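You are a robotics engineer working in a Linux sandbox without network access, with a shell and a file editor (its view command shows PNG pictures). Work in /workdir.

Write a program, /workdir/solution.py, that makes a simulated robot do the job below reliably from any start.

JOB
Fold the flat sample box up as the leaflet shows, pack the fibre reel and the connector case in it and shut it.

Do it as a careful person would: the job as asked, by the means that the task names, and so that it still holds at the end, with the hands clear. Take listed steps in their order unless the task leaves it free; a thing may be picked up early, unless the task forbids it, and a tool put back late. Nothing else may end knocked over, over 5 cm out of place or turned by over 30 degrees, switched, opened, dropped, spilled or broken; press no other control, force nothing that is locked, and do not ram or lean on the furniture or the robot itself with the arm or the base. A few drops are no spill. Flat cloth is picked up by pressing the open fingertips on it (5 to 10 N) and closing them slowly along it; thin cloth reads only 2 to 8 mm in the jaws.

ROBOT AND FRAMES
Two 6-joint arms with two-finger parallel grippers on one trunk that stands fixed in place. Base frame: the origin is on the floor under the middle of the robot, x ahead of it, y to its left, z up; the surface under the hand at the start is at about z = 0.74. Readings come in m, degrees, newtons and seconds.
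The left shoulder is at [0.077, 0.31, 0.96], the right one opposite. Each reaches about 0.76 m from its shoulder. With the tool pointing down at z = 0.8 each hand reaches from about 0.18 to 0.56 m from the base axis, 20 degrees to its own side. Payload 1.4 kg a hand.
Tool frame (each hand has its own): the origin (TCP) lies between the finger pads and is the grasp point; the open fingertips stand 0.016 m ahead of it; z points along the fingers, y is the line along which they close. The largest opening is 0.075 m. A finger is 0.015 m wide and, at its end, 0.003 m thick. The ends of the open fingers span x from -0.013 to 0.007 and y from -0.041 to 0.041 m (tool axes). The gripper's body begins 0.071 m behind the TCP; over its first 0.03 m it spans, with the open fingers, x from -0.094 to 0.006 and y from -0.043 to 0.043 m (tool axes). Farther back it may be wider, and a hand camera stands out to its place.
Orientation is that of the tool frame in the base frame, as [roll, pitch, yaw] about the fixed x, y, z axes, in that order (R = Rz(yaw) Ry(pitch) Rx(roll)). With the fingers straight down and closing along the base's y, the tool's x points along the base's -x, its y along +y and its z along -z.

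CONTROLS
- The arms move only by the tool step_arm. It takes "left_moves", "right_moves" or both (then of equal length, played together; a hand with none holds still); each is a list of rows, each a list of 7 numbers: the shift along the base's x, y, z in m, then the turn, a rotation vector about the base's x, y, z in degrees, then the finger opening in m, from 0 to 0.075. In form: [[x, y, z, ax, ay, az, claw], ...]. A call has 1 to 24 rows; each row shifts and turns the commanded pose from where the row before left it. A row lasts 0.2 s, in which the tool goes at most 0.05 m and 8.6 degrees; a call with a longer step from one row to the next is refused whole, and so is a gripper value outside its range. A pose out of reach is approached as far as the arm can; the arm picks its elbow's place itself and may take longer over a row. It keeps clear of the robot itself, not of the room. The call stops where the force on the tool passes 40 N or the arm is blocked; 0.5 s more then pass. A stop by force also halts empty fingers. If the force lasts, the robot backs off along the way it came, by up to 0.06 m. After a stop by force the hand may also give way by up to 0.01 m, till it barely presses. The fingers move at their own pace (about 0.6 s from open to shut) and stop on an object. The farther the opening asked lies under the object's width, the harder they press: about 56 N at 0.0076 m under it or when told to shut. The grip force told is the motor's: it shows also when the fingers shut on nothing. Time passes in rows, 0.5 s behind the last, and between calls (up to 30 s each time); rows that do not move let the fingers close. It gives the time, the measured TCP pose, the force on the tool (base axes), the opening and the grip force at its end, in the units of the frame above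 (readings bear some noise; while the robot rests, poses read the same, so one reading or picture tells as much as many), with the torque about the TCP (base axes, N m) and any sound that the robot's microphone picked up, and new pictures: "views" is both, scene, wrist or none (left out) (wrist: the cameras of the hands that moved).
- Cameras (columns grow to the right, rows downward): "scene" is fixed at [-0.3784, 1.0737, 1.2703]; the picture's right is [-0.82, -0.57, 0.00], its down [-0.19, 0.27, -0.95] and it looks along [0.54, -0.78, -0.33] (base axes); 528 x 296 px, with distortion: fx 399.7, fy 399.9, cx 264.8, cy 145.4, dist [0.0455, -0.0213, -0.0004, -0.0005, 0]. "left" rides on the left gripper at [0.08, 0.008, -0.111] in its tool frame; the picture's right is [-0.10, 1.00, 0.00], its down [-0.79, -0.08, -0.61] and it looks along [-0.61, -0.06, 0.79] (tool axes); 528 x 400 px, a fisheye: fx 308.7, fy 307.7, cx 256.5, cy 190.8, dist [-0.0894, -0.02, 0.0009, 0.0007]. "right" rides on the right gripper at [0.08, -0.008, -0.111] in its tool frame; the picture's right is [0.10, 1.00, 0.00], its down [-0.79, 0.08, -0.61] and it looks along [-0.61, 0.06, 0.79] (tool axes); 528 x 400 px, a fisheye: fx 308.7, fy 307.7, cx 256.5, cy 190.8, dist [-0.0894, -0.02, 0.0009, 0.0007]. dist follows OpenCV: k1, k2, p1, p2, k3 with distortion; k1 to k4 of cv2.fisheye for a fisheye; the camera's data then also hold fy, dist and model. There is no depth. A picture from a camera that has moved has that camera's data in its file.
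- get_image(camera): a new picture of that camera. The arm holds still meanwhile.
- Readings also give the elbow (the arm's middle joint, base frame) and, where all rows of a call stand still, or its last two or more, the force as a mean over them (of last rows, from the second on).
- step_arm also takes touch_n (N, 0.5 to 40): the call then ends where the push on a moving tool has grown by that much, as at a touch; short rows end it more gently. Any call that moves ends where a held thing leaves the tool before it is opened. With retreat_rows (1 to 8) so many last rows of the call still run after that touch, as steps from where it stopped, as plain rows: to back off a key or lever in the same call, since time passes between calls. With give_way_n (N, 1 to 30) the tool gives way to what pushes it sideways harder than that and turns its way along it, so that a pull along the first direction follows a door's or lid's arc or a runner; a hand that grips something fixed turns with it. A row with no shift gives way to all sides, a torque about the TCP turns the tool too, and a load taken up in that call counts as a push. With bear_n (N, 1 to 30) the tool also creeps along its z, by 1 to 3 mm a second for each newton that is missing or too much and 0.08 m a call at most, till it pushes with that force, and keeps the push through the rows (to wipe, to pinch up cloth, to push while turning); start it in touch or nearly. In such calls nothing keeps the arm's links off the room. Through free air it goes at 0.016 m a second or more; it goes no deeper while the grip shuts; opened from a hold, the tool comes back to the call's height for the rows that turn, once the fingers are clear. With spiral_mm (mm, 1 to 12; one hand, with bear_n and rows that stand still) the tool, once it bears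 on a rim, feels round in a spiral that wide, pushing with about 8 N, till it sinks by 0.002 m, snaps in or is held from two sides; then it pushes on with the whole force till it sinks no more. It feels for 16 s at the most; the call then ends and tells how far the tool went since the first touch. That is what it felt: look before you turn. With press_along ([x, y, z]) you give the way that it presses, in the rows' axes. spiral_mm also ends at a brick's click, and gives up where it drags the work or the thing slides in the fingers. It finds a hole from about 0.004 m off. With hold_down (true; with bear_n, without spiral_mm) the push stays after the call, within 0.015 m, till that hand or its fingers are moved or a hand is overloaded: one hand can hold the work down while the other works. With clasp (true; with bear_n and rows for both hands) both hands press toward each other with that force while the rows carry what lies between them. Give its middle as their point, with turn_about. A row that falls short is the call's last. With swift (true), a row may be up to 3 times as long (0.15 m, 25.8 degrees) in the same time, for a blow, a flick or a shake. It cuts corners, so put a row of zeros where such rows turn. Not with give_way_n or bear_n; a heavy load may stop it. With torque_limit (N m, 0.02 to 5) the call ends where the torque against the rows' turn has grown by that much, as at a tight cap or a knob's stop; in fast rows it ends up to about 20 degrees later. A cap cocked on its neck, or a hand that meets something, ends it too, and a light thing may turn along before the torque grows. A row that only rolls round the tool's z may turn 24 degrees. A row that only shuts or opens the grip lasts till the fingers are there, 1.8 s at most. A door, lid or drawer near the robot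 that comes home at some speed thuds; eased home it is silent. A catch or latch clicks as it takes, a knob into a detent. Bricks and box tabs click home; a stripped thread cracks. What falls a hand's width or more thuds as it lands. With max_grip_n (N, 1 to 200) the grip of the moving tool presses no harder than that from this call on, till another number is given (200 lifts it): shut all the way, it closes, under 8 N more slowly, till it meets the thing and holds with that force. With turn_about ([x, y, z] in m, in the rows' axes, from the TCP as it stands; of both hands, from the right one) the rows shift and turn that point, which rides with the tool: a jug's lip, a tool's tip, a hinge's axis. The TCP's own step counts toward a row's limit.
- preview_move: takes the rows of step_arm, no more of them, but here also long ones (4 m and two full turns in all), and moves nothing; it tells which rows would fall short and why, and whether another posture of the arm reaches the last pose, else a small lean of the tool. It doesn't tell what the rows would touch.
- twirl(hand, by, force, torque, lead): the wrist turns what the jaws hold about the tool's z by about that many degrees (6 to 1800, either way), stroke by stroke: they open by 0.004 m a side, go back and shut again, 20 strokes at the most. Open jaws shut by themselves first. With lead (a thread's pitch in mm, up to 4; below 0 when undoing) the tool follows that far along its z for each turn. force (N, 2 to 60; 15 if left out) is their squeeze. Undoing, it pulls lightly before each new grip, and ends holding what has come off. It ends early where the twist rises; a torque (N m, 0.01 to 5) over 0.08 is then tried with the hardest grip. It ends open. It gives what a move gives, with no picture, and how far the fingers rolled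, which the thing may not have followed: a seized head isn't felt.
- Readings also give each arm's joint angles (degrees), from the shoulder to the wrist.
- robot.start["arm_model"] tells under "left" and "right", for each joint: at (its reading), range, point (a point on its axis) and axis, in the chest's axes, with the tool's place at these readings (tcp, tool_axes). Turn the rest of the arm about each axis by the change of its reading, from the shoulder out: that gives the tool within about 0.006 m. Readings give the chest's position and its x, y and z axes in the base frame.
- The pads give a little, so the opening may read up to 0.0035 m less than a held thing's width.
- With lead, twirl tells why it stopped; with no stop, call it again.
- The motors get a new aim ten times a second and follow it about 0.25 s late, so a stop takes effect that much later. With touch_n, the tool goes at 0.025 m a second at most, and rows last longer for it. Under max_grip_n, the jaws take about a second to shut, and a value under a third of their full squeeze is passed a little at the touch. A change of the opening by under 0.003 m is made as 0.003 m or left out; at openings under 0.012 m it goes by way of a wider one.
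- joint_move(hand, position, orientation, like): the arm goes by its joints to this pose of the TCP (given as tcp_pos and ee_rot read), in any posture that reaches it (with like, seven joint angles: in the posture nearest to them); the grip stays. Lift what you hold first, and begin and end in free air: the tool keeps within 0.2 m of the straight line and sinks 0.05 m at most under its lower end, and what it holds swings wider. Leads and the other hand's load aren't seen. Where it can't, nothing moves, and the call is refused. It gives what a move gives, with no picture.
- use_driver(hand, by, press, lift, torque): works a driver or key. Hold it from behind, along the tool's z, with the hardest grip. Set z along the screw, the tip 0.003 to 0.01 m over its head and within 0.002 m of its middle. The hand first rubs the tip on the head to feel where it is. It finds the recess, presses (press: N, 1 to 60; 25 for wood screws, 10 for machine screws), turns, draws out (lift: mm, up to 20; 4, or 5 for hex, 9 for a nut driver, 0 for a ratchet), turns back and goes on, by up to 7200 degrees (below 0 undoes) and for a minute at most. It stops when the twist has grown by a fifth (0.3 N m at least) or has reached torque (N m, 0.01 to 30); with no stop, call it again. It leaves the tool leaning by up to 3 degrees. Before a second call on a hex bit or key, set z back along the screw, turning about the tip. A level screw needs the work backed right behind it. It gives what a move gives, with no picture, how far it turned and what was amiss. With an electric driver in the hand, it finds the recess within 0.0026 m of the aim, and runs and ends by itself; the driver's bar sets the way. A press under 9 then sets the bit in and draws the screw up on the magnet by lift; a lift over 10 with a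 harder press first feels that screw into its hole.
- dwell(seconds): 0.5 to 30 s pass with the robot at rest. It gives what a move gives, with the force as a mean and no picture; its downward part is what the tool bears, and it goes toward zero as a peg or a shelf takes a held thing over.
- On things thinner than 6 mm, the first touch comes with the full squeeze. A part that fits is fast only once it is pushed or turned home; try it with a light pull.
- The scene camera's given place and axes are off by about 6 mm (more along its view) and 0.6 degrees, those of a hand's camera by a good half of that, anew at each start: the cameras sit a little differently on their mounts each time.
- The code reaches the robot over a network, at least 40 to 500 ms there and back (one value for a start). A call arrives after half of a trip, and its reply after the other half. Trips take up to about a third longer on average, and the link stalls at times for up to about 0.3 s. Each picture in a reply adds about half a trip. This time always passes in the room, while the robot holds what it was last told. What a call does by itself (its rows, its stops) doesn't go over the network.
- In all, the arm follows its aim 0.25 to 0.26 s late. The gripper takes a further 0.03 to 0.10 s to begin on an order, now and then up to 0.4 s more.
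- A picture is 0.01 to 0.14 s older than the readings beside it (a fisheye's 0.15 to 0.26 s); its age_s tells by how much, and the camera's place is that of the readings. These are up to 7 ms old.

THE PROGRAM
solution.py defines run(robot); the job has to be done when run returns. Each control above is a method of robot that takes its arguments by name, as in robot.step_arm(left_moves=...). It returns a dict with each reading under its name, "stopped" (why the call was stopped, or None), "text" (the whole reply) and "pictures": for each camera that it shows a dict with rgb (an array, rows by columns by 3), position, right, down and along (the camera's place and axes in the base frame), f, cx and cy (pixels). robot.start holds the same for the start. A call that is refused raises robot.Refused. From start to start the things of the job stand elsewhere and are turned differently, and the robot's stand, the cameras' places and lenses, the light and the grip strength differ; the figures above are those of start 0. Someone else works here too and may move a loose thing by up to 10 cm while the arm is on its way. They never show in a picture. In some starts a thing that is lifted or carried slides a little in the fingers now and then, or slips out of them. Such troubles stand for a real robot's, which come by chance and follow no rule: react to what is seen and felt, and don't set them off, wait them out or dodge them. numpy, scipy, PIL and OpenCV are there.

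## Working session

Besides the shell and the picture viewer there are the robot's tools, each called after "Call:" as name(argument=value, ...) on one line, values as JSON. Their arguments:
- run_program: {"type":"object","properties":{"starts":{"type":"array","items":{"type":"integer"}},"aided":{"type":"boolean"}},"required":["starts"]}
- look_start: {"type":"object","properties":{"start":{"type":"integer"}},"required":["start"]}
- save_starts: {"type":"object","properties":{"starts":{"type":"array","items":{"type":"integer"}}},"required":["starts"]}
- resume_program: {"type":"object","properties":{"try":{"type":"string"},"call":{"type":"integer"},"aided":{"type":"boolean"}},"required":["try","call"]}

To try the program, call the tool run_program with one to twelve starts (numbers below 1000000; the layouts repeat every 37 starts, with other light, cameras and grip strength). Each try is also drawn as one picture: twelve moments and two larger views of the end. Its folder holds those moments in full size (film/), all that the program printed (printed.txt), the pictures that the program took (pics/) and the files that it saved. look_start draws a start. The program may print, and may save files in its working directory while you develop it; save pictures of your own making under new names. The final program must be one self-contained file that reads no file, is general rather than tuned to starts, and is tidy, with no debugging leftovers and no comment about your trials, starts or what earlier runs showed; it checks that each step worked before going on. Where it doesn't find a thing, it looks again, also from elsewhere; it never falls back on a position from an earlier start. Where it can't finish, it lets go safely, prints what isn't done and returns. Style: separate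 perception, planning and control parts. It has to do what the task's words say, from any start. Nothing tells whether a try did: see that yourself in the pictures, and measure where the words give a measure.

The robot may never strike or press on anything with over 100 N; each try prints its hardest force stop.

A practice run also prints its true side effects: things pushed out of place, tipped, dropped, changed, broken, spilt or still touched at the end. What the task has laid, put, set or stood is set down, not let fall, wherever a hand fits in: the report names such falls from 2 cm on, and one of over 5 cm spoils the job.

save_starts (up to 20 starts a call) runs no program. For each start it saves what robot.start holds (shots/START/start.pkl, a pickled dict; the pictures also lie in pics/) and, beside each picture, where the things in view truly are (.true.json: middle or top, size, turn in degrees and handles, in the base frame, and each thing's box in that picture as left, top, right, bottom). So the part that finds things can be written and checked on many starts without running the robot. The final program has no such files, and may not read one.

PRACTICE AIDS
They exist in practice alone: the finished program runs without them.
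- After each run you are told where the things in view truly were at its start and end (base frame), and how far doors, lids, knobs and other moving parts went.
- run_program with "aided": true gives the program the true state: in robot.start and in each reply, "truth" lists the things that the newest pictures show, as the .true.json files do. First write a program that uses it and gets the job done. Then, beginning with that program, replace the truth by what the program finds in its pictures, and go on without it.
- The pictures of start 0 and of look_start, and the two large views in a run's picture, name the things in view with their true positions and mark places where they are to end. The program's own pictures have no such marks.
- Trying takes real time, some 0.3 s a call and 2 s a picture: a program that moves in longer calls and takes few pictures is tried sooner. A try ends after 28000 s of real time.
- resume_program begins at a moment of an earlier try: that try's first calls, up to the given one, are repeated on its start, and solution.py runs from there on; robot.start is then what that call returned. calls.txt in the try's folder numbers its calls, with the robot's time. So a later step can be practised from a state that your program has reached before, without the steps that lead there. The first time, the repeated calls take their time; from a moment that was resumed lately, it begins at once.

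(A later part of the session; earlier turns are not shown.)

```bash
cd /workdir; cat src/00_head.py src/10_arm.py src/20_box.py
```

```text
"""Fold the flat sample box, pack the fibre reel and the connector case, and shut the lid.

Parts: geometry, models of the arm and of the box, perception, calibration, control,
planning, and the job itself. Lengths are in metres, poses are 4x4 matrices.
"""
import cv2
import numpy as np
from scipy.ndimage import map_coordinates
from scipy.optimize import least_squares
from scipy.spatial.transform import Rotation

HANDS = ("left", "right")
TABLE_Z = 0.74
inv = np.linalg.inv
norm = np.linalg.norm


class Trouble(Exception):
    """A step of the job could not be done."""


# ---------------------------------------------------------------------------
# Geometry
# ---------------------------------------------------------------------------

def turn(axis, angle):
    """Rotation matrix about a unit axis, angle in radians."""
    x, y, z = axis
    k = np.array([[0.0, -z, y], [z, 0.0, -x], [-y, x, 0.0]])
    return np.eye(3) + np.sin(angle) * k + (1 - np.cos(angle)) * k @ k


def rx(degrees):
    return turn((1, 0, 0), np.radians(degrees))


def ry(degrees):
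    return turn((0, 1, 0), np.radians(degrees))


def rz(degrees):
    return turn((0, 0, 1), np.radians(degrees))


def frame(position=(0, 0, 0), rotation=np.eye(3)):
    pose = np.eye(4)
    pose[:3, :3] = rotation
    pose[:3, 3] = position
    return pose


def hinge(point, axis, angle):
    """Motion that turns about the line through point along axis."""
    rotation = turn(axis, angle)
    return frame(np.asarray(point) - rotation @ point, rotation)


def apply(pose, points):
    return np.asarray(points, float) @ pose[:3, :3].T + pose[:3, 3]


def from_vector(v):
    """Pose from a shift and a rotation vector."""
    angle = norm(v[3:6])
    return frame(v[:3], turn(np.asarray(v[3:6]) / angle, angle) if angle > 1e-12 else np.eye(3))


def rotation_vector(rotation):
    return Rotation.from_matrix(rotation[:3, :3]).as_rotvec()


def to_vector(pose):
    return np.r_[pose[:3, 3], rotation_vector(pose)]


def blend(a, b, t):
    """Pose at the share t of the straight way from a to b."""
    swing = from_vector(np.r_[0, 0, 0, t * rotation_vector(b[:3, :3] @ a[:3, :3].T)])
    return frame(a[:3, 3] + t * (b[:3, 3] - a[:3, 3]), swing[:3, :3] @ a[:3, :3])


def on_table(x, y, yaw):
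    return frame((x, y, TABLE_Z), turn((0, 0, 1), yaw))


def heading(pose):
    return np.arctan2(pose[1, 0], pose[0, 0])


def wrap(angle):
    return (angle + np.pi) % (2 * np.pi) - np.pi


# ---------------------------------------------------------------------------
# Model of the arm (given for the left one; the right one is its mirror image)
# ---------------------------------------------------------------------------

JOINT_AXES = np.array([[0, 0, -1], [0, 1, 0], [0, 1, 0], [0, 1, 0], [-1, 0, 0], [0, 1, 0]], float)
JOINT_POINTS = np.array([[0.06, 0.3, 0.92], [0.08, 0.3, 0.96], [0.08, 0.3, 1.224],
                         [0.02, 0.3, 1.469], [0.02, 0.3, 1.543], [0.02, 0.3, 1.543]])
JOINT_RANGES = np.radians([[-148, 173], [-88, 118], [2, 175], [-88, 88], [2, 178], [-118, 118]])
TOOL_AT_ZERO = frame((0.064, 0.1337, 1.543), rx(90))
MIRROR = np.diag([1.0, -1.0, 1.0, 1.0])
JOINT_STIFFNESS = np.array([80.0, 80, 80, 10, 10, 10])
FRICTION_BAND = np.radians([0.42, 1.4, 0.9, 0.8, 0.72, 0.82])
GEAR_PLAY = np.radians([0.25, 0.1, 0.04, 0.12, 0.2, 0.25])
TIP = 0.016
OPEN = 0.075


def sided(hand, pose):
    return pose if hand == "left" else MIRROR @ pose @ MIRROR


def link_motions(q):
    motions, motion = [], np.eye(4)
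    for point, axis, angle in zip(JOINT_POINTS, JOINT_AXES, q):
        motion = motion @ hinge(point, axis, angle)
        motions.append(motion)
    return motions


def forward(hand, q):
    return sided(hand, link_motions(q)[-1] @ TOOL_AT_ZERO)


def jacobian(hand, q):
    """Shift of the TCP and turn of the tool for each joint, as a 6x6 matrix."""
    motions = link_motions(q)
    tcp = (motions[-1] @ TOOL_AT_ZERO)[:3, 3]
    columns = []
    for motion, point, axis in zip(motions, JOINT_POINTS, JOINT_AXES):
        axis = motion[:3, :3] @ axis
        columns.append(np.r_[np.cross(axis, tcp - apply(motion, point)), axis])
    return (np.array(columns) * ((1,) * 6 if hand == "left" else (1, -1, 1, -1, 1, -1))).T


def inverse(hand, pose):
    """Joint angles for a tool pose, or None if it is too far away."""
    pose = sided(hand, pose)
    x, _, z, tcp = pose[:3].T
    wrist = tcp - 0.044 * x - 0.1663 * z - (0.06, 0.3, 0.96)
    azimuth = np.arctan2(wrist[1], wrist[0])
    out = np.array([np.cos(azimuth), np.sin(azimuth), 0])
    pitch = np.arctan2(z @ out, z[2]) % (2 * np.pi)
    reach, height = wrist @ out - 0.02 - 0.074 * np.sin(pitch), wrist[2] - 0.074 * np.cos(pitch)
    upper, fore = 0.264, np.hypot(0.06, 0.245)
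    cosine = (reach ** 2 + height ** 2 - upper ** 2 - fore ** 2) / (2 * upper * fore)
    if abs(cosine) > 1:
        return None
    bend = np.arccos(cosine)
    shoulder = np.arctan2(reach, height) - np.arctan2(fore * np.sin(bend), upper + fore * cosine)
    elbow = bend + np.arctan2(0.06, 0.245)
    swing = np.arccos(np.clip(z[0] * out[1] - z[1] * out[0], -1, 1))
    q = np.array([-azimuth, shoulder, elbow, pitch - shoulder - elbow, swing, 0.0])
    q[5] = -heading(forward("left", q).T[:3, :3] @ pose[:3, :3])
    return q


def joint_room(q):
    """Least distance of any joint from its end, in degrees; negative if out of reach."""
    if q is None:
        return -90.0
    stretch = q[2] - np.radians(20)
    return np.degrees(min((q - JOINT_RANGES[:, 0]).min(), (JOINT_RANGES[:, 1] - q).min(), stretch))


class ArmModel:
    """Where the tool truly is for given motor angles: a shifted base and joint zeros."""

    SPREAD = np.r_[0.012, 0.008, 0.006, 0.005, 0.008, 0.002, np.radians([0.4, 0.5, 0.5, 2.5, 2, 2.5])]

    def __init__(self, hand, errors=np.zeros(12)):
        self.hand, self.errors = hand, errors
        foot = sided(hand, frame(JOINT_POINTS[0]))
        self.base = foot @ from_vector(errors[:6]) @ inv(foot)

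    def tool(self, q):
        return self.base @ forward(self.hand, q + self.errors[6:])

    def joints(self, pose):
        q = inverse(self.hand, inv(self.base) @ pose)
        return None if q is None else q - self.errors[6:]


# ---------------------------------------------------------------------------
# Model of the box. Box frame: origin on the table under the middle of the floor panel,
# y toward the lid, z up. A sign s (+1 or -1) names the side toward +x or -x.
# ---------------------------------------------------------------------------

CARD = 0.003
HALF_X, HALF_Y, WALL = 0.0865, 0.0765, 0.043
EAR_Y, LID_Y, FLAP_Y, WING_X, TUCK = 0.0731, 0.1196, 0.2626, 0.0822, 0.035


def _panels():
    """name: (parent, point on the crease, axis that folds it up, outline in the flat blank)."""
    def both(half):
        return half + [(-x, y) for x, y in half[::-1]]

    table = {
        "floor": (None, (0, 0), (1, 0, 0), both([(86.5, -76.5), (86.5, 76.5)])),
        "front": ("floor", (0, -76.5), (-1, 0, 0), both([(87.5, -119.5), (87.5, -76.5)])),
        "rim": ("front", (0, -119.5), (-1, 0, 0), both([(84, -126.3), (84, -119.5)])),
        "inner": ("rim", (0, -126.3), (-1, 0, 0), both(
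            [(29, -168), (31, -170.8), (63, -170.8), (65, -168), (81.3, -168), (83.5, -126.3)])),
        "back": ("floor", (0, 76.5), (1, 0, 0), both([(86.5, 76.5), (86.5, 119.6)])),
        "lid": ("back", (0, 119.6), (1, 0, 0), both([(82.2, 119.6), (82.2, 262.6)])),
        "flap": ("lid", (0, 262.6), (1, 0, 0), both([(78.5, 262.6), (65, 297.5)])),
    }
    for s in (1, -1):
        def put(name, parent, point, axis, outline):
            table[name, s] = (parent, (s * point[0], point[1]), axis,
                              [(s * x, y) for x, y in outline][::s])
        put("side", "floor", (86.5, 0), (0, -s, 0),
            [(86.5, -73.1), (129.5, -73.1), (129.5, 73.1), (86.5, 73.1)])
        put("front ear", ("side", s), (108, -73.1), (-1, 0, 0),
            [(89.5, -129), (117, -129), (127.5, -107), (127.5, -73.1), (89.5, -73.1)])
        put("back ear", ("side", s), (108, 73.1), (1, 0, 0),
            [(89.5, 73.1), (127.5, 73.1), (127.5, 103), (117, 124), (89.5, 124)])
        put("wing", "lid", (82.2, 190), (0, -s, 0),
            [(82.2, 124), (92, 129), (102, 138), (110.5, 149.5), (117.2, 163), (117.2, 243.5),
             (82.2, 256)])
    return {name: (parent, np.r_[np.array(point) / 1000, CARD / 2], axis, np.array(outline) / 1000)
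            for name, (parent, point, axis, outline) in table.items()}


PANELS = _panels()


def panel_poses(folds):
    """Motion of each panel from the flat blank, for crease angles given in degrees."""
    poses = {None: np.eye(4)}
    for name, (parent, point, axis, _) in PANELS.items():
        angle = folds.get(name, 0)
        poses[name] = poses[parent] @ hinge(point, axis, np.radians(angle)) if angle else poses[parent]
    return poses
```

```bash
cd /workdir; cat src/50_ctl.py src/60_plan.py src/40_cal.py
```

```text
# ---------------------------------------------------------------------------
# Control
# ---------------------------------------------------------------------------

def read_pose(reading, hand):
    rotation = Rotation.from_euler("xyz", reading[hand + "_ee_rot"], degrees=True).as_matrix()
    return frame(reading[hand + "_tcp_pos"], rotation)


class Goal:
    """A tool pose with the finger opening and the force that the tool is to exert there.

    The force is given in base axes; it acts at the point `at` of the tool frame.
    """

    def __init__(self, pose, width=None, force=(0, 0, 0), at=(0, 0, TIP)):
        self.pose, self.width = pose, width
        self.wrench = np.r_[force, np.cross(pose[:3, :3] @ at, force)].astype(float)


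class Servo:
    """One soft arm. Its command leads the aim by what friction and the wanted force take."""

    def __init__(self, hand, reading):
        self.hand = hand
        self.command = read_pose(reading, hand)
        self.width = reading[hand + "_width"]
        self.wrench = np.zeros(6)
        self.leads = np.array([-1, 1])[:, None] * (FRICTION_BAND + GEAR_PLAY)
        self.drag = np.zeros(6)
        self.play = np.zeros(6)
        self.aim = inverse(hand, self.command)
        self.update(reading)

    def update(self, reading):
        q = np.radians(np.delete(reading[self.hand + "_joint angles"], 2))
        finer = inverse(self.hand, read_pose(reading, self.hand))
        if finer is not None and abs(finer - q).max() < 0.004:
            q = (q + finer) / 2
        commanded = inverse(self.hand, self.command)
        if commanded is not None:
            self.strain = commanded - q
            self.play = GEAR_PLAY * np.tanh(2 * np.degrees(self.strain))
        self.q = q - self.play

    def row(self, q, width, wrench):
        """The row that aims the joints at q."""
        low, high = self.leads
        self.drag = np.clip(self.drag + 20 * (q - self.aim) / (high - low), -1, 1)
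        self.aim, self.width, self.wrench = q, width, wrench
        lead = (high + low + self.drag * (high - low)) / 2
        motors = q + lead + jacobian(self.hand, q).T @ wrench / JOINT_STIFFNESS
        target = forward(self.hand, np.clip(motors, *(JOINT_RANGES + (0.01, -0.01)).T))
        shift = target[:3, 3] - self.command[:3, 3]
        swing = np.degrees(rotation_vector(target @ inv(self.command)))
        self.command = target
        return np.r_[shift, swing, width]

    def learn(self):
        """After a move through free air: what the dragged joints miss is missing in their lead."""
        error = np.clip(self.aim - self.q, -0.015, 0.015)
        self.leads += 0.7 * error * [self.drag < -0.99, self.drag > 0.99]
        middle, half = self.leads.mean(0), np.diff(self.leads, axis=0)[0] / 2
        half = np.clip(half, 0.6 * FRICTION_BAND, 1.7 * FRICTION_BAND + GEAR_PLAY)
        self.leads = np.clip(middle, -0.025, 0.025) + np.array([-half, half])


class Rig:
    """Both arms, driven by true tool poses in the base frame."""

    def __init__(self, robot):
        self.robot, self.reading = robot, robot.start
        self.servos = {hand: Servo(hand, robot.start) for hand in HANDS}
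        self.calibration = Calibration()

    def model(self, hand):
        return self.calibration.models[hand]

    def tool(self, hand):
        """Where the tool is."""
        return self.model(hand).tool(self.servos[hand].q)

    def aim(self, hand):
        """Where the tool was last sent."""
        return self.model(hand).tool(self.servos[hand].aim)

    def width(self, hand):
        return self.reading[hand + "_width"]

    def joints(self, hand, pose):
        q = self.model(hand).joints(pose)
        if joint_room(q) < 0:
            raise Trouble(f"the {hand} hand cannot reach {pose[:3, 3].round(3)}")
        return q

    def play(self, tracks, **options):
        """Play lists of (joint angles, opening, wrench), one list a hand, side by side."""
        count = max(len(track) for track in tracks.values())
        rows = {hand: [] for hand in tracks}
        for i in range(count):
            steps = {hand: self.servos[hand].row(*track[min(i, len(track) - 1)])
                     for hand, track in tracks.items()}
            parts = int(max(max(norm(s[:3]) / 0.048, norm(s[3:6]) / 8.3) for s in steps.values())) + 1
            for hand, step in steps.items():
                rows[hand] += [[float(v) for v in (*step[:6] / parts, step[6])]] * parts
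        count = len(next(iter(rows.values())))
        calls = -(-count // 24)
        for first in range(0, count, -(-count // calls)):
            last = first + -(-count // calls)
            self.reading = self.robot.step_arm(
                **{hand + "_moves": moves[first:last] for hand, moves in rows.items()}, **options)
            if self.reading["stopped"]:
                break
        upset = self.reading["stopped"] or "out of reach" in self.reading["text"]
        for hand, servo in self.servos.items():
            if upset and hand in tracks:
                servo.command = read_pose(self.reading, hand)
            servo.update(self.reading)
            if upset and hand in tracks:
                servo.aim, servo.drag, servo.wrench = servo.q, np.zeros(6), np.zeros(6)
        return not upset

    def line(self, hand, goals, step=0.008, degrees=3):
        """Track through goals on straight lines from the present aim; it eases out and rests."""
        servo = self.servos[hand]
        poses, widths, wrenches, marks = [self.aim(hand)], [servo.width], [servo.wrench], [0.0]
        for goal in goals:
            goal = goal if isinstance(goal, Goal) else Goal(goal)
            marks.append(marks[-1] + max(norm(goal.pose[:3, 3] - poses[-1][:3, 3]) / step,
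                                         np.degrees(norm(rotation_vector(goal.pose @ inv(poses[-1])))) / degrees,
                                         norm(goal.wrench[:3] - wrenches[-1][:3]) / 4, 0.3))
            poses.append(goal.pose)
            widths.append(widths[-1] if goal.width is None else goal.width)
            wrenches.append(goal.wrench)
        speeds = np.r_[0.5, np.ones(max(0, int(marks[-1] - 0.5))), 0.6, 0.25]
        track = []
        for at in np.interp(np.cumsum(speeds) * marks[-1] / speeds.sum(), marks, range(len(marks))):
            i = min(int(at), len(marks) - 2)
            t = at - i
            track.append((self.joints(hand, blend(poses[i], poses[i + 1], t)),
                          widths[i] + t * (widths[i + 1] - widths[i]),
                          wrenches[i] + t * (wrenches[i + 1] - wrenches[i])))
        return track + track[-1:]

    def swing(self, hand, pose, width=None):
        """Track to a tool pose by the joints, for long ways through free air."""
        width = self.servos[hand].width if width is None else width
        start, end = self.servos[hand].aim, self.joints(hand, pose)
        rows = int(np.degrees(abs(end - start) / (3, 3, 4, 5, 5, 6)).max()) + 4
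        shares = np.arange(1, rows + 1) / rows
        shares = np.r_[shares * shares * (3 - 2 * shares), 1]
        return [(start + t * (end - start), width, np.zeros(6)) for t in shares]

    def move(self, hand, *goals, step=0.008, degrees=3, **options):
        return self.play({hand: self.line(hand, goals, step, degrees)}, **options)

    def travel(self, hand, pose, width=None):
        return self.play({hand: self.swing(hand, pose, width)})

    def grip(self, hand, width, rows=4, **options):
        servo = self.servos[hand]
        return self.play({hand: [(servo.aim, width, servo.wrench)] * rows}, **options)

    def settle(self, hand, tolerance=0.0012, tries=4):
        """In free air, nudge the joints until the fingertips are where they were sent."""
        servo = self.servos[hand]
        for attempt in range(tries + 1):
            miss = norm(apply(self.aim(hand), (0, 0, TIP)) - apply(self.tool(hand), (0, 0, TIP)))
            error = servo.aim - servo.q
            servo.learn()
            if attempt == tries or miss < tolerance and abs(error).max() < np.radians(0.6):
                return miss
            wrong = abs(error) > np.radians([0.12, 0.12, 0.14, 0.18, 0.22, 0.4])
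            servo.drag = np.where(wrong, np.sign(error), 0.8 * servo.drag)
            self.grip(hand, servo.width, rows=3)

    def look(self, hand):
        """A new picture from a hand's camera, placed by the calibration."""
        picture = Picture(self.robot.get_image(camera=hand)["pictures"][hand])
        if hand in self.calibration.mounts:
            picture.pose = self.tool(hand) @ self.calibration.mounts[hand]
        return picture


# ---------------------------------------------------------------------------
# Planning
# ---------------------------------------------------------------------------

def stance(camera_side, lean=0, roll=0):
    """Tool orientation, fingers down. camera_side is the heading of the tool's x in degrees;
    lean tips the hand toward its camera, roll toward its +y finger."""
    return rz(camera_side) @ rx(180) @ ry(-lean) @ rx(roll)


def touching(point, rotation, finger=0, width=OPEN):
    """Tool pose that puts a fingertip (+1, -1, or 0 for their middle) on a point."""
    return frame(np.asarray(point) - rotation @ (0, finger * width / 2, TIP), rotation)


# ---------------------------------------------------------------------------
# Calibration: the blank is the target from which both arms learn their errors
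# ---------------------------------------------------------------------------

class Calibration:
    """Sightings of the blank by the hand cameras, and the arm errors that explain them."""

    def __init__(self):
        self.models = {hand: ArmModel(hand) for hand in HANDS}
        self.mounts = {}
        self.places = []
        self.sightings = []

    def new_place(self, pose):
        """The blank has been moved to about this pose."""
        self.places.append(np.r_[pose[:2, 3], heading(pose)])

    def place(self):
        return on_table(*self.places[-1])

    def add(self, hand, q, camera_in_blank, weight):
        self.sightings.append((hand, q, len(self.places) - 1, inv(camera_in_blank), weight))

    def solve(self):
        """Fit the errors of both arms and all places of the blank; returns the worst misfit."""
        def unpack(x):
            models = {hand: ArmModel(hand, x[12 * i:12 * i + 12]) for i, hand in enumerate(HANDS)}
            return models, x[24:].reshape(-1, 3)

        def misfit(x):
            models, places = unpack(x)
            blanks = [inv(on_table(*place)) for place in places]
            errors = [weight @ to_vector(blanks[k] @ models[hand].tool(q) @ self.mounts[hand] @ view)
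                      for hand, q, k, view, weight in self.sightings]
            return np.concatenate(errors + [x[:24] / np.tile(ArmModel.SPREAD, 2), (x - start)[24:]])

        start = np.concatenate([self.models[hand].errors for hand in HANDS] + self.places)
        fit = least_squares(misfit, start, loss="soft_l1", f_scale=2, x_scale=0.002, max_nfev=15)
        self.models, places = unpack(fit.x)
        self.places = list(places)
        return abs(fit.fun[:6 * len(self.sightings)]).max()
```

```bash
cd /workdir; cat dev/ex.py dev/h.py dev/geo.py dev/v.py; cat solution.py
```

```text
from h import *
import h as H
def calib(rig,hands=HANDS):
    P={k:Picture(v) for k,v in rig.robot.start['pictures'].items()}
    cal=rig.calibration
    for h in HANDS: cal.mounts[h]=find_camera_mount([P[h]],inv(read_pose(rig.reading,h))@P[h].told)
    b,sc=search_blank(list(P.values()));cal.new_place(b)
    rig.travel('right',frame((.3,-.35,.95),stance(180)))
    for h,s in(('left',1),('right',-1)):
        for (x,y,z),c,l,r in [((.36,.10,.93),150,-10,0),((.36,.06,.85),110,0,0),((.33,-.04,.83),170,10,20),((.40,.0,.85),80,-10,-15),((.30,.1,.82),120,20,-20)]:
            T=frame((x,y*s+.03,z),stance(c*s,l,r*s))
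            if joint_room(rig.model(h).joints(T))<4: print('skip');continue
            rig.travel(h,T);n=rig.robot.n;m0=miss(rig,h);m=rig.settle(h);n=rig.robot.n-n;p=rig.look(h);f=fit_blank(p,search_blank([p],cal.place())[0])
            if f is None: print(h,'nofit');continue
            e=to_vector(inv(cal.place()@f[0]@inv(cal.mounts[h]))@rig.tool(h))*1000
            cal.add(h,rig.servos[h].q,*f);w=cal.solve();print(h,'settle',m0,n,round(m*1000,1),'pred err',e.round(1),'worst',round(w,1))
        rig.travel(h,frame((.32,.36*s,.92),stance(180*s)))
        print(np.degrees(rig.servos[h].leads).round(2))
    print(to_vector(inv(truebox())@cal.place())*1000)
def miss(rig,h): return ((apply(rig.tool(h),(0,0,TIP))-apply(rig.aim(h),(0,0,TIP)))*1000).round(1)
def tip(rig,h,B,f=0):
    return (apply(inv(B)@rig.tool(h),(0,f*rig.width(h)/2,TIP))*1000).round(1)
def tips(rig,h,B): return f"{tip(rig,h,B,-1)}{tip(rig,h,B,1)} w={rig.width(h)*1000:.1f} g={rig.reading[h+'_grip_force']} e={np.degrees(rig.servos[h].strain).round(1)}"
def ang(name): return H.SPY.truth['flat sample box '+name]['now']
def offset(rig): rig.off=rig.calibration.place()@inv(truebox())
def boxnow(rig): return rig.off@truebox()
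def span(L,d,th,ph):
    t,p=np.radians([th,ph]);c=CARD/2
    if th-ph>90: return (c+d*np.sin(t)+c*np.cos(t))/np.sin(t-p)
    return (d+L*np.cos(t)+c*np.sin(t))*np.cos(p)+(L*np.sin(t)-c-c*np.cos(t))*np.sin(p)
def lift(rig,h,C,L,cam,name,steps,lean=4,yaw=15,press=15,grip=7,open_=OPEN,gap=.005,deg=1.5,r0=-3.2):
    fi=1 if cam>0 else -1;R0=stance(cam-fi*yaw,lean,-fi*0);K=lambda f,w:np.array([.007,f*w/2,TIP])
    R0=turn(R0[:,0]*(1,1,0)/norm(R0[:2,0]),np.radians(r0*fi))@R0
    R=lambda a,b:ry(a)@rx(b*fi)@R0
    put=lambda p,r,k:C@frame(np.array(p)-r@k,r)
    P=lambda z:put((-L-gap,0,z),R(0,0),K(-fi,open_))
    rig.travel(h,P(.03),open_);rig.move(h,P(.008),step=.005);rig.settle(h,.0015,3)
    rig.move(h,P(0.001),Goal(P(0.001),force=(0,0,-press),at=K(0,0)),step=.003)
    rig.grip(h,L-.003,rows=6,max_grip_n=grip);o=[f'w={rig.width(h)*1000:.1f}']
    p=apply(inv(C)@rig.tool(h),K(fi,rig.width(h)));p[2]=.003
    for a in steps:
        w=rig.width(h)
        rig.move(h,Goal(put(p,R(*a),K(fi,w)),force=(0,0,-press),at=K(fi,w)),degrees=deg)
        o.append(f"{a}:{ang(name):.0f}/{rig.width(h)*1000:.1f}/{rig.reading[h+'_grip_force']:.0f}")
        if ang(name)<1: break
    rig.grip(h,OPEN);rig.move(h,Goal(rig.aim(h)),Goal(frame((0,0,.04))@rig.aim(h)))
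    print(f'lift {name} lean {lean} yaw {yaw}',*o,'->',ang(name))
def bend(rig,h,C,L,cam,name,th1,d=.028,top=30,lean=4,press=12,hold=0):
    th0=ang(name);fi=1 if cam>0 else -1;R=lambda p:ry(p)@stance(cam,lean);dz=.007*np.sin(np.radians(lean))
    d=min(d,OPEN-.005-span(L,0,th0,0));w0=min(OPEN,span(L,d,th0,0)+.008)
    G=lambda z,p,w,F=0:Goal(C@touching((d,0,z+dz),R(p),fi,w),w,(0,0,-F),(.005,fi*w/2,TIP))
    rig.travel(h,G(.06,2,w0).pose,w0);rig.move(h,G(.011,2,w0),step=.008);rig.settle(h)
    rig.move(h,G(.003,2,w0),G(.003,2,w0,press),step=.003);goals=[]
    for th in np.linspace(th0,th1,10):
        p=np.clip(2+(th-th0)*.6,2,top);goals.append(G(.003,p,max(span(L,d,th,p),.004),press))
    rig.move(h,*goals,degrees=2.5,step=.002,max_grip_n=12);rig.grip(h,goals[-1].width,rows=2)
    o=f"bend {name} {th0:.0f}->{th1}: got {ang(name):.0f} w {goals[-1].width*1000:.1f}/{rig.width(h)*1000:.1f} g {rig.reading[h+'_grip_force']} d {d*1000:.0f}/{tip(rig,h,C,fi)[0]}"
    if hold: rig.robot.dwell(seconds=hold)
    rig.move(h,G(.003,top*.6,.06,press),G(.003,top*.3,OPEN,press),step=.004);a=ang(name);rig.move(h,G(.003,top*.3,OPEN),G(.07,top*.3,OPEN))
    print(o,'->',a,ang(name))
def crease(B,which,s=1,along=0):
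    p,a={'side':((s*HALF_X,along),90+90*s),'wing':((s*WING_X,.2+along),90+90*s),'flap':((along,FLAP_Y),-90),'inner':((along,-.1229),90)}[which]
    return B@frame((*p,0),rz(a))
def prise(rig,h,C,L,cam,name,goal=22,press=20,push=4,need=10.,grip=12,r0=-2.8,gap=.004,lean=0,v=0,da=1.):
    fi=1 if cam>0 else -1;K=lambda f,w:np.array([.001,f*w/2,TIP]);R=lambda a:ry(a)@stance(cam,lean)
    put=lambda p,r,k:C@frame(np.array(p)-r@k,r)
    P=lambda z:put((-L-gap,0,z),R(r0),K(-fi,OPEN));F=C[:3,0]*push+(0,0,-press)
    rig.travel(h,P(.03),OPEN);rig.move(h,P(.008),step=.005);rig.settle(h,.0015,3)
    rig.move(h,P(0.001),Goal(P(0.001),force=(0,0,-press),at=K(0,0)),Goal(P(0.001),force=F,at=K(0,0)),step=.003)
    at=lambda f:apply(inv(C)@rig.tool(h),K(f,rig.width(h)))
    rise=lambda:at(-fi)[2]-at(fi)[2]+.003
    o=[f'{rise()*1000:.1f}'];a=r0;best=0;n=rig.robot.n
    rig.grip(h,L,rows=6,max_grip_n=grip);wc=rig.width(h)-.001
    for i in range(45):
        w=rig.width(h);g=rig.reading[h+'_grip_force']
        o.append(f"{a:.0f}:{ang(name):.0f}/{rise()*1000:.1f}/{w*1000:.1f}/{g:.0f}")
        if g>3: best=max(best,rise())
        elif best>.003: break
        if best>L*np.sin(np.radians(goal)): break
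        if g<need:
            if wc<L-.002: break
            wc-=.0031
        else: a+=da
        p=at(fi);p[2]=.003
        rig.play({h:[(rig.joints(h,put(p,R(a),K(fi,min(w,wc+.0015)))),wc,Goal(put(p,R(a),K(fi,w)),force=F,at=K(fi,w*min(1,(a-r0)/2))).wrench)]*2},max_grip_n=30)
    n=rig.robot.n-n
    rig.move(h,Goal(rig.aim(h),force=(0,0,-10)));rig.grip(h,OPEN);rig.move(h,Goal(rig.aim(h)),Goal(frame((0,0,.04))@rig.aim(h)))
    print(f'prise {name} n={n}',*(o if v else o[::4]+o[-2:]),'->',ang(name))
def edge_at(L,th):
    t=np.radians(th);c=CARD/2;return np.array([-L*np.cos(t)-c*np.sin(t),c+L*np.sin(t)-c*np.cos(t)])
def angle_from(L,d,w,p):
    th=np.linspace(p+5,175,600);return np.interp(-w,[-span(L,d,t,p) for t in th],th)
def stroke(rig,h,Cf,L,cam,name,th1,top=27,press=20,push=4,need=6,lean=0,dmax=.06,hold=0,th0=None,da=2,v=2):
    th0=ang(name) if th0 is None else th0;C=Cf()
    fi=1 if cam>0 else -1;K=lambda f,w:np.array([.001,f*w/2,TIP]);R=lambda a:ry(a)@stance(cam,lean)
    put=lambda p,r,k:C@frame(np.array(p)-r@k,r);F=C[:3,0]*push+(0,0,-press)
    at=lambda f,C=C:apply(inv(C)@rig.tool(h),K(f,rig.width(h)));o=[]
    def roll(): u=at(-fi)-at(fi);return np.degrees(np.arctan2(u[2],-u[0]))
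    def note(l=''): o.append(f"{l}{ang(name):.0f}({angle_from(L,d,rig.width(h),roll()):.0f}) p{roll():.0f} d{at(fi,Cf())[0]*1000:.0f} w{rig.width(h)*1000:.0f} g{rig.reading[h+'_grip_force']:.0f} |")
    a=float(np.interp(th0,(10,20,50,80),(-2.3,0,2,12)))
    d=min(dmax,OPEN-.006-span(L,0,th0,a))
    G=lambda z,F=(0,0,0):Goal(put((d,0,z),R(a),K(fi,OPEN)),OPEN,F,K(fi,OPEN))
    rig.travel(h,G(.06).pose,OPEN);rig.move(h,G(.011),step=.008);rig.settle(h,.0015,3)
    rig.move(h,G(.003),G(.003,(0,0,-press)),step=.003);d=at(fi)[0];note('land ');wc=OPEN;n=rig.robot.n;a0=a;free=True
    for i in range(70):
        w=rig.width(h);g=rig.reading[h+'_grip_force'];th=angle_from(L,d,w,roll())
        if g>3: free=False
        if not free and th>th1: break
        if g<need or (a>=top and (th-a>45 and g<20)):
            if wc<.007: break
            wc-=.0031
        elif a<top: a+=da
        else: break
        p=at(fi);p[2]=.003
        rig.play({h:[(rig.joints(h,put(p,R(a),K(fi,min(w,wc+.001)))),wc,Goal(put(p,R(a),K(fi,w)),force=F,at=K(fi,w)).wrench)]*2},max_grip_n=40)
        if i%v==0: note()
    note('end ');n=rig.robot.n-n
    if hold: rig.robot.dwell(seconds=hold)
    p=at(fi);p[2]=.003;w=rig.width(h);G=lambda z,a,w,F=(0,0,0):Goal(put(p+(0,0,z),R(a),K(fi,w)),w,F,K(fi,w))
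    rig.move(h,G(0,a*.6,(w+OPEN)/2,(0,0,-10)),G(0,a*.3,OPEN,(0,0,-6)),step=.004);a1=ang(name);rig.move(h,G(0,a*.3,OPEN),G(.07,a*.3,OPEN))
    print(f'stroke {name} {th0:.0f} n={n}:',*o,'->',a1,ang(name),*pose3())
def felt(rig,h,C=np.eye(4),at=(0,0,TIP)):
    s=rig.servos[h];J=jacobian(h,s.q);r=rig.tool(h)[:3,:3]@at;Jp=J[:3]+np.cross(J[3:].T,r).T;w=1/(FRICTION_BAND*JOINT_STIFFNESS)
    return (C[:3,:3].T@np.linalg.lstsq(Jp.T*w[:,None],s.strain*JOINT_STIFFNESS*w,rcond=None)[0]).round(1)
def pose3():
    B=truebox();return np.r_[B[:2,3]*1000,np.degrees(heading(B))].round(1),H.SPY.truth['flat sample box']['tilt']
import sys,os,glob,pickle,time,traceback
import numpy as np
import sol
from sol import *
np.set_printoptions(suppress=True,linewidth=200,precision=4)
SHORT={'left side':'sL','right side':'sR','left front ear':'feL','right front ear':'feR','left back ear':'beL','right back ear':'beR','front wall':'fr','wall top':'rim','inner wall':'in','back wall':'bk','lid':'lid','lid flap':'flap','left lid wing':'wL','right lid wing':'wR'}
class Spy:
    def __init__(s,robot): s.r=robot;s.start=robot.start;s.Refused=robot.Refused;s.n=0;s.log=[];s.last=robot.start;s.truth={};s.note(robot.start)
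    def note(s,r):
        s.fresh={t['name']:t for t in r.get('truth',[])};s.truth.update(s.fresh)
    nbad=0
    def bad(s,r):
        print('  !!',s.n,r.get('stopped'),[l[:5]+l[58:220] for l in r['text'].split('\n') if 'out of reach' in l]);s.nbad+=1
        if s.nbad>s.maxbad: raise SystemExit('too many')
    maxbad=6
    def __getattr__(s,name):
        def call(**kw):
            r=getattr(s.r,name)(**kw);s.n+=1;s.note(r)
            if 'left_tcp_pos' in r and name!='preview_move': s.last=r
            rig=getattr(s,'__dict__').get('rig')
            s.log.append((s.n,name,kw,{k:v for k,v in r.items() if k!='pictures' or True},{h:(v.aim.copy(),v.q.copy(),rig.model(h).errors.copy(),v.play.copy()) for h,v in rig.servos.items()} if rig else None))
            if r.get('stopped') or ('out of reach' in r.get('text','') and name!='preview_move'): s.bad(r)
            for k in r:
                if 'sound' in k or 'heard' in k: print('  ~~',s.n,k,r[k])
            return r
        return call
SPY=None
def st(label=''):
    T=SPY.fresh;o=[f"{SHORT[n[16:]]}={t['now']:.0f}" for n,t in sorted(T.items()) if n[16:] in SHORT and abs(t['now'])>.6]
    b=T.get('flat sample box')
    print(f'[{SPY.n}] {label}:',' '.join(o),'|',(b['centre'],b['yaw'],b['tilt']) if b else '',flush=True)
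def truebox():
    import common;return common.boxpose(SPY.fresh if 'flat sample box' in SPY.fresh else SPY.truth)
def ck(obj,label):
    rig=obj if isinstance(obj,Rig) else obj.rig
    r=rig.robot;rig.robot=None
    pickle.dump((SPY.n,SPY.last['time_s'],SPY.last['left_tcp_pos'],SPY.last['right_tcp_pos'],obj,SPY.truth),open(f'ck_{label}.pkl','wb'));rig.robot=r
    print(f'CK {label} call {SPY.n}',flush=True)
def begin(robot):
    global SPY
    SPY=Spy(robot)
    if robot.start['time_s']==0: return SPY,None,None
    for f in sorted(glob.glob('/workdir/runs/*/ck_*.pkl'),reverse=True):
        try: n,t,l,r,obj,T=pickle.load(open(f,'rb'))
        except Exception: continue
        if 'left_tcp_pos' in robot.start and abs(t-robot.start['time_s'])<3 and np.allclose(l,robot.start['left_tcp_pos'],atol=3e-4) and np.allclose(r,robot.start['right_tcp_pos'],atol=3e-4):
            SPY.n=n;SPY.truth={**T,**SPY.truth};rig=obj if isinstance(obj,Rig) else obj.rig;rig.robot=SPY;SPY.rig=rig
            print('resumed',f[14:]);return SPY,obj,os.path.basename(f)[3:-4]
    raise SystemExit('no checkpoint')
def finish(): pickle.dump(SPY.log,open('log.pkl','wb'))
def snap(*cams):
    for c in cams or('scene',): SPY.get_image(camera=c)
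"""Offline geometry: hand/arm point clouds, distances and a simple renderer."""
import numpy as np,cv2
from scipy.spatial import ConvexHull,cKDTree
from sol import *
def cyl(a,b,r,n=10):
    a,b=np.array(a,float),np.array(b,float);d=(b-a)/norm(b-a);u=np.cross(d,[.3,.5,.81]);u/=norm(u);v=np.cross(d,u)
    t=np.linspace(0,2*np.pi,n,endpoint=False);c=r*(np.outer(np.cos(t),u)+np.outer(np.sin(t),v));return np.r_[a+c,b+c]
def boxpts(x,y,z): return np.array([(a,b,c) for a in x for b in y for c in z],float)
F1=np.array([(.007,0,.016),(.007,.003,.016),(-.004,0,.016),(-.004,.003,.016),(.007,0,-.012),(.007,.0075,-.012),(-.027,0,-.012),(-.027,.004,-.012)])
F2=np.array([(.007,0,-.012),(.007,.0075,-.012),(-.027,0,-.012),(-.027,.004,-.012),(.007,.004,-.052),(.007,.024,-.052),(-.06,.004,-.048),(-.06,.024,-.052),(.007,.024,-.062),(-.06,.024,-.062)])
def hand_parts(w):
    P={}
    for s in(1,-1):
        P['tip',s]=(F1+(0,w/2,0))*(1,s,1);P['root',s]=(F2+(0,w/2,0))*(1,s,1)
    P['plate']=boxpts((-.094,.006),(-.045,.045),(-.058,-.095))
    P['barrel']=cyl((-.044,0,-.09),(-.044,0,-.20),.032)
    P['stalk']=cyl((-.02,0,-.125),(.08,0,-.125),.006,5);P['cam']=boxpts((.075,.112),(-.025,.025),(-.106,-.146))
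    return P
def arm_parts(hand,T,w):
    P={k:apply(T,v) for k,v in hand_parts(w).items()};q=inverse(hand,T)
    if q is None: return P
    M=link_motions(q);m=np.array([1,1 if hand=='left' else -1,1]);J=JOINT_POINTS
    P['j5']=apply(M[3],cyl(J[4]+(.035,0,0),J[4]+(-.075,0,0),.032))*m
    P['j4']=apply(M[2],cyl(J[3]+(0,.04,0),J[3]-(0,.04,0),.034))*m
    P['l4']=apply(M[3],cyl(J[3],J[4]+(-.045,0,0),.03))*m
    P['fore']=apply(M[2],cyl(J[2]+(-.05,0,.02),J[3],.036))*m
    P['upper']=apply(M[1],cyl(J[1],J[2],.042))*m
    return P
_c={}
def weights(key,pts,step):
    if key not in _c:
        H=ConvexHull(pts);W=[]
        for tri in H.simplices:
            n=int(max(norm(pts[tri[i]]-pts[tri[i-1]]) for i in range(3))/step)+1
            for i in range(n+1):
                for j in range(n+1-i):
                    w=np.zeros(len(pts));w[tri]=(i/n,j/n,1-(i+j)/n);W.append(w)
        W=np.array(W);_,ix=np.unique((W@pts/step*1.3).round(),axis=0,return_index=True);_c[key]=np.r_[np.eye(len(pts)),W[ix]]
    return _c[key]
def cloud(P):
    C=[weights(k,v,.004 if k[0] in('tip','root') else .012)@v for k,v in P.items()]
    return np.concatenate(C),sum([[k]*len(c) for k,c in zip(P,C)],[])
def gap(PA,PB):
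    (a,na),(b,nb)=cloud(PA),cloud(PB);d,i=cKDTree(a).query(b);j=d.argmin();return d[j],na[i[j]],nb[j]
def box_parts(B,folds):
    M=panel_poses(folds);return {k:apply(B@M[k],np.array([(*p,z) for p in v[3] for z in(0,CARD)])) for k,v in PANELS.items()}
def panel_gaps(P,B,folds):
    """signed distance of the hand cloud to each panel (convex approx.)"""
    c,n=cloud(P);out={}
    for k,v in box_parts(B,folds).items():
        E=ConvexHull(v).equations;d=(c@E[:,:3].T+E[:,3]).max(1);j=d.argmin();out[k]=(d[j],n[j])
    j=c[:,2].argmin();out['table']=(c[j,2]-TABLE_Z,n[j]);return out
def near(P,B,folds,lim=.004): return {k:(round(d*1000,1),n) for k,(d,n) in panel_gaps(P,B,folds).items() if d<lim}
def render(groups,az,el,centre,scale=1300,size=(420,420),text=''):
    """groups: list of (parts,colour); az: direction from which we look"""
    v=rz(az)@ry(-el)@np.array([1.,0,0]);r=rz(az)@np.array([0,1.,0]);u=np.cross(v,r);W,Hh=size
    im=np.full((Hh,W,3),235,np.uint8);Z=np.full((Hh,W),-1e9);yy,xx=np.mgrid[:Hh,:W]
    for P,col in groups:
        for k,pts in P.items():
            H=ConvexHull(pts);S=np.c_[(pts-centre)@r*scale+W/2,-(pts-centre)@u*scale+Hh/2,(pts-centre)@v]
            for tri,e in zip(H.simplices,H.equations):
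                f=e[:3]@v
                if f<.01: continue
                s=S[tri];x0,y0=np.maximum(s[:,:2].min(0).astype(int),0);x1,y1=np.minimum(s[:,:2].max(0).astype(int)+2,(W,Hh))
                if x1<=x0 or y1<=y0: continue
                m=np.zeros((y1-y0,x1-x0),np.uint8);cv2.fillConvexPoly(m,((s[:,:2]-(x0,y0))*16).astype(np.int32),1,8,4)
                z=np.clip(s[0,2]-((xx[y0:y1,x0:x1]-s[0,0])*(e[:3]@r)-(yy[y0:y1,x0:x1]-s[0,1])*(e[:3]@u))/scale/f,s[:,2].min(),s[:,2].max())
                ok=(m>0)&(z>Z[y0:y1,x0:x1]);Z[y0:y1,x0:x1][ok]=z[ok];im[y0:y1,x0:x1][ok]=np.array(col)*(.65+.35*(e[:3]@(.3,.5,.81)))
    im[cv2.Laplacian(np.maximum(Z,-1),cv2.CV_64F)>.006]=30
    cv2.putText(im,text,(3,14),0,.5,(0,0,200),1);return im
def scene(B,folds,hands,views=((180,30),(90,5),(180,89)),centre=None,text='',**kw):
    G=[(box_parts(B,folds),(110,170,215))]+[(arm_parts(h,T,w),(200,130,110) if h=='left' else (120,190,120)) for h,(T,w) in hands.items()]
    c=apply(B,(0,0,.07)) if centre is None else centre
    return np.hstack([render(G,a,e,c,text=text,**kw) for a,e in views])
"""v.py RUN [last N | names...]: montage of a run's pictures to /tmp/v.png"""
import sys,glob,cv2,numpy as np
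run=glob.glob(f'/workdir/runs/{int(sys.argv[1]):03d}_*')[0]
a=sys.argv[2:];cam=[x for x in a if x in('left','right','scene','film')];num=[x for x in a if x.lstrip('-').isdigit()];opt=dict(x.split('=') for x in a if '=' in x)
fs=sorted(glob.glob(run+('/film/*.png' if 'film' in cam else '/pics/*.png')))
if cam and 'film' not in cam: fs=[f for f in fs if any(c in f.split('/')[-1] for c in cam)]
if len(num)==1 and int(num[0])<0: fs=fs[int(num[0]):]
elif num: fs=[fs[int(i)] for i in num]
W=int(opt.get('w',528));n=int(opt.get('n',3));ims=[]
for f in fs:
    im=cv2.imread(f)
    if 'crop' in opt and ('scene' in f or 'film' in f): x0,y0,x1,y1=map(int,opt['crop'].split(','));im=im[y0:y1,x0:x1]
    im=(255*(im/255.)**.8).astype(np.uint8);im=cv2.resize(im,(W,int(im.shape[0]*W/im.shape[1])),interpolation=cv2.INTER_CUBIC)
    cv2.putText(im,f.split('/')[-1][:-4],(3,14),0,.5,(0,0,255),1);ims.append(im)
rows=[]
for i in range(0,len(ims),n):
    r=ims[i:i+n];H=max(x.shape[0] for x in r);r=[np.pad(x,((0,H-x.shape[0]),(0,0),(0,0))) for x in r];r+=[r[0]*0]*(n-len(r));rows.append(np.hstack(r))
cv2.imwrite('/tmp/v.png',np.vstack(rows));print(len(fs),rows[0].shape)
import sys; sys.path.insert(0,'/workdir/dev')
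from ex import *
def run(robot):
    spy,rig,label=begin(robot)
    try:
        h='left';C=lambda *a:lambda:crease(boxnow(rig),*a)
        for th in(100,100,100,110,150): stroke(rig,h,C('side',-1),.043,90,'left side',th)
        snap();spy.dwell(seconds=30);st();ck(rig,'bent')
    finally: finish()
```

```bash
cd /workdir; cat src/30_see.py; ls runs | tail -5; ls runs/029_start1 | head; ls start0/pics
```

```text
# ---------------------------------------------------------------------------
# Perception
# ---------------------------------------------------------------------------

class Picture:
    """A camera picture with its lens model and the colour maps that the finders use."""

    def __init__(self, data):
        self.data, self.rgb = data, np.asarray(data["rgb"])
        u, _, v = np.linalg.svd(np.array([data["right"], data["down"], data["along"]], float).T)
        self.told = frame(data["position"], u @ v)
        self.pose = self.told
        self.focal = np.array([data["f"], data["fy"]])
        self.centre = np.array([data["cx"], data["cy"]])
        colour = cv2.GaussianBlur(self.rgb.astype(np.float32), (0, 0), 0.6)
        self.grey = colour.mean(-1)
        self.warmth = (colour[..., 0] - colour[..., 2]) / (colour.sum(-1) + 20)

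    def project(self, points):
        """Pixels of points given in the camera's frame."""
        x, y, z = np.moveaxis(np.asarray(points, float), -1, 0)
        k = self.data["dist"]
        if self.data["model"] == "fisheye":
            radius = np.hypot(x, y) + 1e-12
            angle = np.minimum(np.arctan2(radius, z), 1.35)
            a = angle ** 2
            scale = angle * (1 + a * (k[0] + a * (k[1] + a * (k[2] + a * k[3])))) / radius
        else:
            z = np.maximum(z, 1e-3)
            a = np.minimum((x * x + y * y) / z ** 2, 1.5)
            scale = (1 + a * (k[0] + a * (k[1] + a * k[4]))) / z
        return np.stack([x * scale, y * scale], -1) * self.focal + self.centre

    def rays(self, pixels):
        """Unit rays, in the camera's frame, through pixels."""
        xy = (np.asarray(pixels, float) - self.centre) / self.focal
        bent = norm(xy, axis=-1) + 1e-12
        k, r = self.data["dist"], bent
        fisheye = self.data["model"] == "fisheye"
        last = (k[2], k[3]) if fisheye else (k[4], 0)
        for _ in range(12):
            a = r * r
            r = bent / (1 + a * (k[0] + a * (k[1] + a * (last[0] + a * last[1]))))
        angle = r if fisheye else np.arctan(r)
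        return np.concatenate([xy * (np.sin(angle) / bent)[..., None], np.cos(angle)[..., None]], -1)

    def pixels(self, points):
        """Pixels of points given in the base frame."""
        return self.project(apply(inv(self.pose), points))

    def on_plane(self, pixels, height):
        rays = self.rays(pixels) @ self.pose[:3, :3].T
        eye = self.pose[:3, 3]
        return eye + rays * ((height - eye[2]) / np.minimum(rays[..., 2], -1e-3))[..., None]

    def shows(self, pixels, margin=4):
        rows, columns = self.grey.shape
        inside = (pixels > margin).all(-1) & (pixels < (columns - margin, rows - margin)).all(-1)
        if self.data["model"] == "fisheye":
            inside &= norm((pixels - self.centre) / self.focal, axis=-1) < 0.86
        return inside

    @staticmethod
    def sample(image, pixels):
        return map_coordinates(image, [pixels[..., 1], pixels[..., 0]], order=1, mode="nearest")


def along_segments(segments, step=0.004, trim=0.003):
    """Points along segments, with the segments' directions."""
    points, directions = [], []
    for a, b in segments:
        a, b = np.asarray(a, float), np.asarray(b, float)
        length = norm(b - a)
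        if length > 2 * trim:
            for distance in np.linspace(trim, length - trim, max(2, int(length / step))):
                points.append(a + (b - a) * distance / length)
                directions.append((b - a) / length)
    return np.array(points), np.array(directions)


def search_across(picture, image, view, points, directions, reach, kind, least):
    """Look across projected model lines for a falling edge or a dark line.

    Returns the pixels found, the normals along which they were sought and a mask of hits.
    """
    pixels = picture.project(apply(view, points))
    tangents = picture.project(apply(view, points + 0.0005 * directions)) - pixels
    tangents /= norm(tangents, axis=1, keepdims=True) + 1e-12
    normals = tangents[:, ::-1] * (-1, 1)
    half = 10 if kind == "line" else 5
    offsets = np.arange(-4 * reach - half, 4 * reach + half + 1) / 4
    probes = pixels[:, None] + normals[:, None] * offsets[:, None]
    profile = sum(picture.sample(image, probes + side * tangents[:, None]) for side in (-1.2, 0, 1.2)) / 3
    before, after = profile[:, :-2 * half], profile[:, 2 * half:]
    score = (before + after) / 2 - profile[:, half:-half] if kind == "line" else before - after
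    best, peak = score.argmax(1), score.max(1)
    hit = picture.shows(pixels) & (peak > least) & (best > 0) & (best < score.shape[1] - 1)
    weight = np.clip(score - 0.7 * peak[:, None], 0, None)
    weight *= abs(np.arange(score.shape[1]) - best[:, None]) < 7
    shift = (weight * offsets[half:-half]).sum(1) / (weight.sum(1) + 1e-12)
    return pixels + normals * shift[:, None], normals, hit


FINGER_OUTLINE = np.array([[7.08, 21.64, -48.11], [6.76, 7.28, -12.74], [6.71, 2.47, 14.7],
                           [5.95, 0, 14.46], [-4.3, 0, 14.42], [-17.4, 0, -0.38],
                           [-36.35, 1.17, -22.04]]) / 1000


def find_camera_mount(pictures, nominal):
    """Pose of a hand's camera in its tool frame, from the outline of the open fingers."""
    segments = []
    for side in (1, -1):
        corners = ((FINGER_OUTLINE + (0, OPEN / 2, 0)) * (1, side, 1))[::-side]
        segments += zip(corners[:-1], corners[1:])
    points, directions = along_segments(segments, 0.003, 0.001)
    change = np.zeros(6)

    def view(x):
        return inv(nominal @ from_vector(x))

    for reach in (22, 8, 3):
        found = [search_across(p, p.grey, view(change), points, directions, reach, "edge", 15)
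                 for p in pictures]

        def misfit(x):
            pixels = pictures[0].project(apply(view(x), points))
            errors = [((pixels - seen) * normals).sum(1) * hit for seen, normals, hit in found]
            return np.r_[np.concatenate(errors) * 10 / reach, x[:3] / 0.005, x[3:] / 0.006]

        change = least_squares(misfit, change, loss="soft_l1", x_scale=0.001).x
    return nominal @ from_vector(change)


def _blank_lines():
    """The flat blank's outer edge and its creases, as points with directions."""
    half = [(0, -168), (29, -168), (31, -170.8), (63, -170.8), (65, -168), (81.3, -168),
            (83.5, -129), (89.5, -129), (117, -129), (127.5, -107), (127.5, -74), (129.5, -73),
            (129.5, 73), (127.5, 74), (127.5, 103), (117, 124), (89.5, 124), (85, 125.5),
            (92, 129), (102, 138), (110.5, 149.5), (117.2, 163), (117.2, 243.5), (83, 255.7),
            (82.2, 262), (78.5, 262.6), (65, 297.5), (0, 297.5)]
    ring = np.array([(x, y, 3) for x, y in half + [(-x, y) for x, y in half[-2:0:-1]]]) / 1000
    creases = [((-0.078, y), (0.078, y)) for y in (HALF_Y, LID_Y, FLAP_Y)]
    for s in (1, -1):
        creases += [((s * HALF_X, -0.07), (s * HALF_X, 0.07)), ((s * WING_X, 0.13), (s * WING_X, 0.25))]
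        creases += [((s * 0.092, y), (s * 0.125, y)) for y in (-EAR_Y, EAR_Y)]
    creases = [[(*end, CARD) for end in crease] for crease in creases]
    return ring, along_segments(zip(ring, np.roll(ring, -1, 0))), along_segments(creases)


BLANK_RING, BLANK_EDGE, BLANK_CREASES = _blank_lines()


def classify(picture):
    """Masks of card and of dark things (the robot), judged against the table's colour."""
    grey, warmth = picture.grey, picture.warmth
    rows, columns = np.mgrid[:grey.shape[0]:4, :grey.shape[1]:4]
    seen = picture.shows(np.stack([columns, rows], -1))
    bright = np.percentile(grey[::4, ::4][seen], 85)
    plain = warmth[::4, ::4][seen & (grey[::4, ::4] > 0.6 * bright)]
    neutral = min(np.percentile(plain, 15) + 0.01, 0.06)
    red, green, blue = np.moveaxis(cv2.GaussianBlur(picture.rgb.astype(np.float32), (0, 0), 1), -1, 0)
    card = (warmth > neutral + 0.075) & (red - green > 0.12 * (red - blue)) & (grey > 0.2 * bright)
    dark = (grey < 0.45 * bright) & ~card
    return card, cv2.morphologyEx(dark.astype(np.uint8), cv2.MORPH_OPEN, np.ones((5, 5))) > 0


def table_map(pictures, x_range, y_range, cell):
    """Votes on a grid over the table: positive for card, negative for anything else in sight."""
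    grid = np.stack(np.meshgrid(np.arange(*x_range, cell), np.arange(*y_range, cell),
                                [TABLE_Z + CARD], indexing="ij"), -1)[:, :, 0]
    votes = np.zeros(grid.shape[:2], np.float32)
    for picture in pictures:
        card, dark = classify(picture)
        pixels = picture.pixels(grid)
        labels = np.where(card, 1, np.where(dark, 0, -1)).astype(np.float32)
        votes += picture.sample(labels, pixels) * picture.shows(pixels)
    return votes


def search_blank(pictures, near=None):
    """Rough pose of the flat blank, anywhere or near a guess, and how well it fits (0 to 1)."""
    cell, radius = 0.004, 0.32
    if near is None:
        middle, spans, yaws = (0.45, 0.15), (0.25, 0.35), np.radians(np.arange(0, 360, 3))
    else:
        middle, spans = near[:2, 3], (0.06, 0.06)
        yaws = heading(near) + np.radians(np.arange(-12, 13, 1.5))
    ranges = [(m - span - radius, m + span + radius) for m, span in zip(middle, spans)]
    votes = table_map(pictures, *ranges, cell) / len(pictures)
    size, best = int(2 * radius / cell), (-1, None)
    for yaw in yaws:
        shape = np.zeros((size, size), np.uint8)
        ring = (BLANK_RING @ turn((0, 0, 1), yaw).T + radius)[:, 1::-1] / cell
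        cv2.fillPoly(shape, [np.round(ring).astype(np.int32)], 1)
        template = shape * np.float32(2) - cv2.dilate(shape, np.ones((9, 9)))
        score = cv2.matchTemplate(votes, template, cv2.TM_CCORR) / abs(template).sum()
        i, j = np.unravel_index(score.argmax(), score.shape)
        if score[i, j] > best[0]:
            best = score[i, j], on_table(ranges[0][0] + i * cell + radius,
                                         ranges[1][0] + j * cell + radius, yaw)
    return best[1], best[0]


def fit_blank(picture, rough):
    """Pose of the camera in the flat blank's frame and the root of its information matrix.

    Returns None if too little of the blank is seen or it does not fit.
    """
    hidden = cv2.dilate(classify(picture)[1].astype(np.uint8), np.ones((7, 7))).astype(np.float32)
    view = inv(picture.pose) @ rough
    for reach in (12, 9, 6, 4, 3, 2):
        parts = [(BLANK_EDGE, picture.warmth, "edge", 0.035, 0.6)]
        if reach < 5:
            parts.append((BLANK_CREASES, picture.grey, "line", 2.0, 1.0))
        found, sought = [], 0
        for (points, directions), image, kind, least, weight in parts:
            seen, normals, hit = search_across(picture, image, view, points, directions, reach, kind, least)
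            free = picture.shows(seen) & (picture.sample(hidden, seen) == 0)
            hit &= free
            sought += free.sum()
            found.append((points[hit], seen[hit], normals[hit] * weight))
        points, seen, normals = (np.concatenate(column) for column in zip(*found))
        if len(points) < 80:
            return None

        def misfit(x):
            return ((picture.project(apply(view @ from_vector(x), points)) - seen) * normals).sum(1)

        fit = least_squares(misfit, np.zeros(6), loss="soft_l1", f_scale=reach / 8, x_scale=0.002)
        view = view @ from_vector(fit.x)
    if len(points) < 0.7 * sought or np.median(abs(fit.fun)) > 0.4:
        return None
    spread = inv(fit.jac.T @ fit.jac / 1.0 ** 2) + np.diag([0.0004] * 3 + [0.002] * 3) ** 2
    return inv(view), np.linalg.cholesky(inv(spread)).T


025_start1
026_start1
027_start1
028_start1
029_start1
calls.txt
film
film.png
log.pkl
printed.txt
solution.py
000_left.json
000_left.png
000_right.json
000_right.png
000_scene.json
000_scene.png
```

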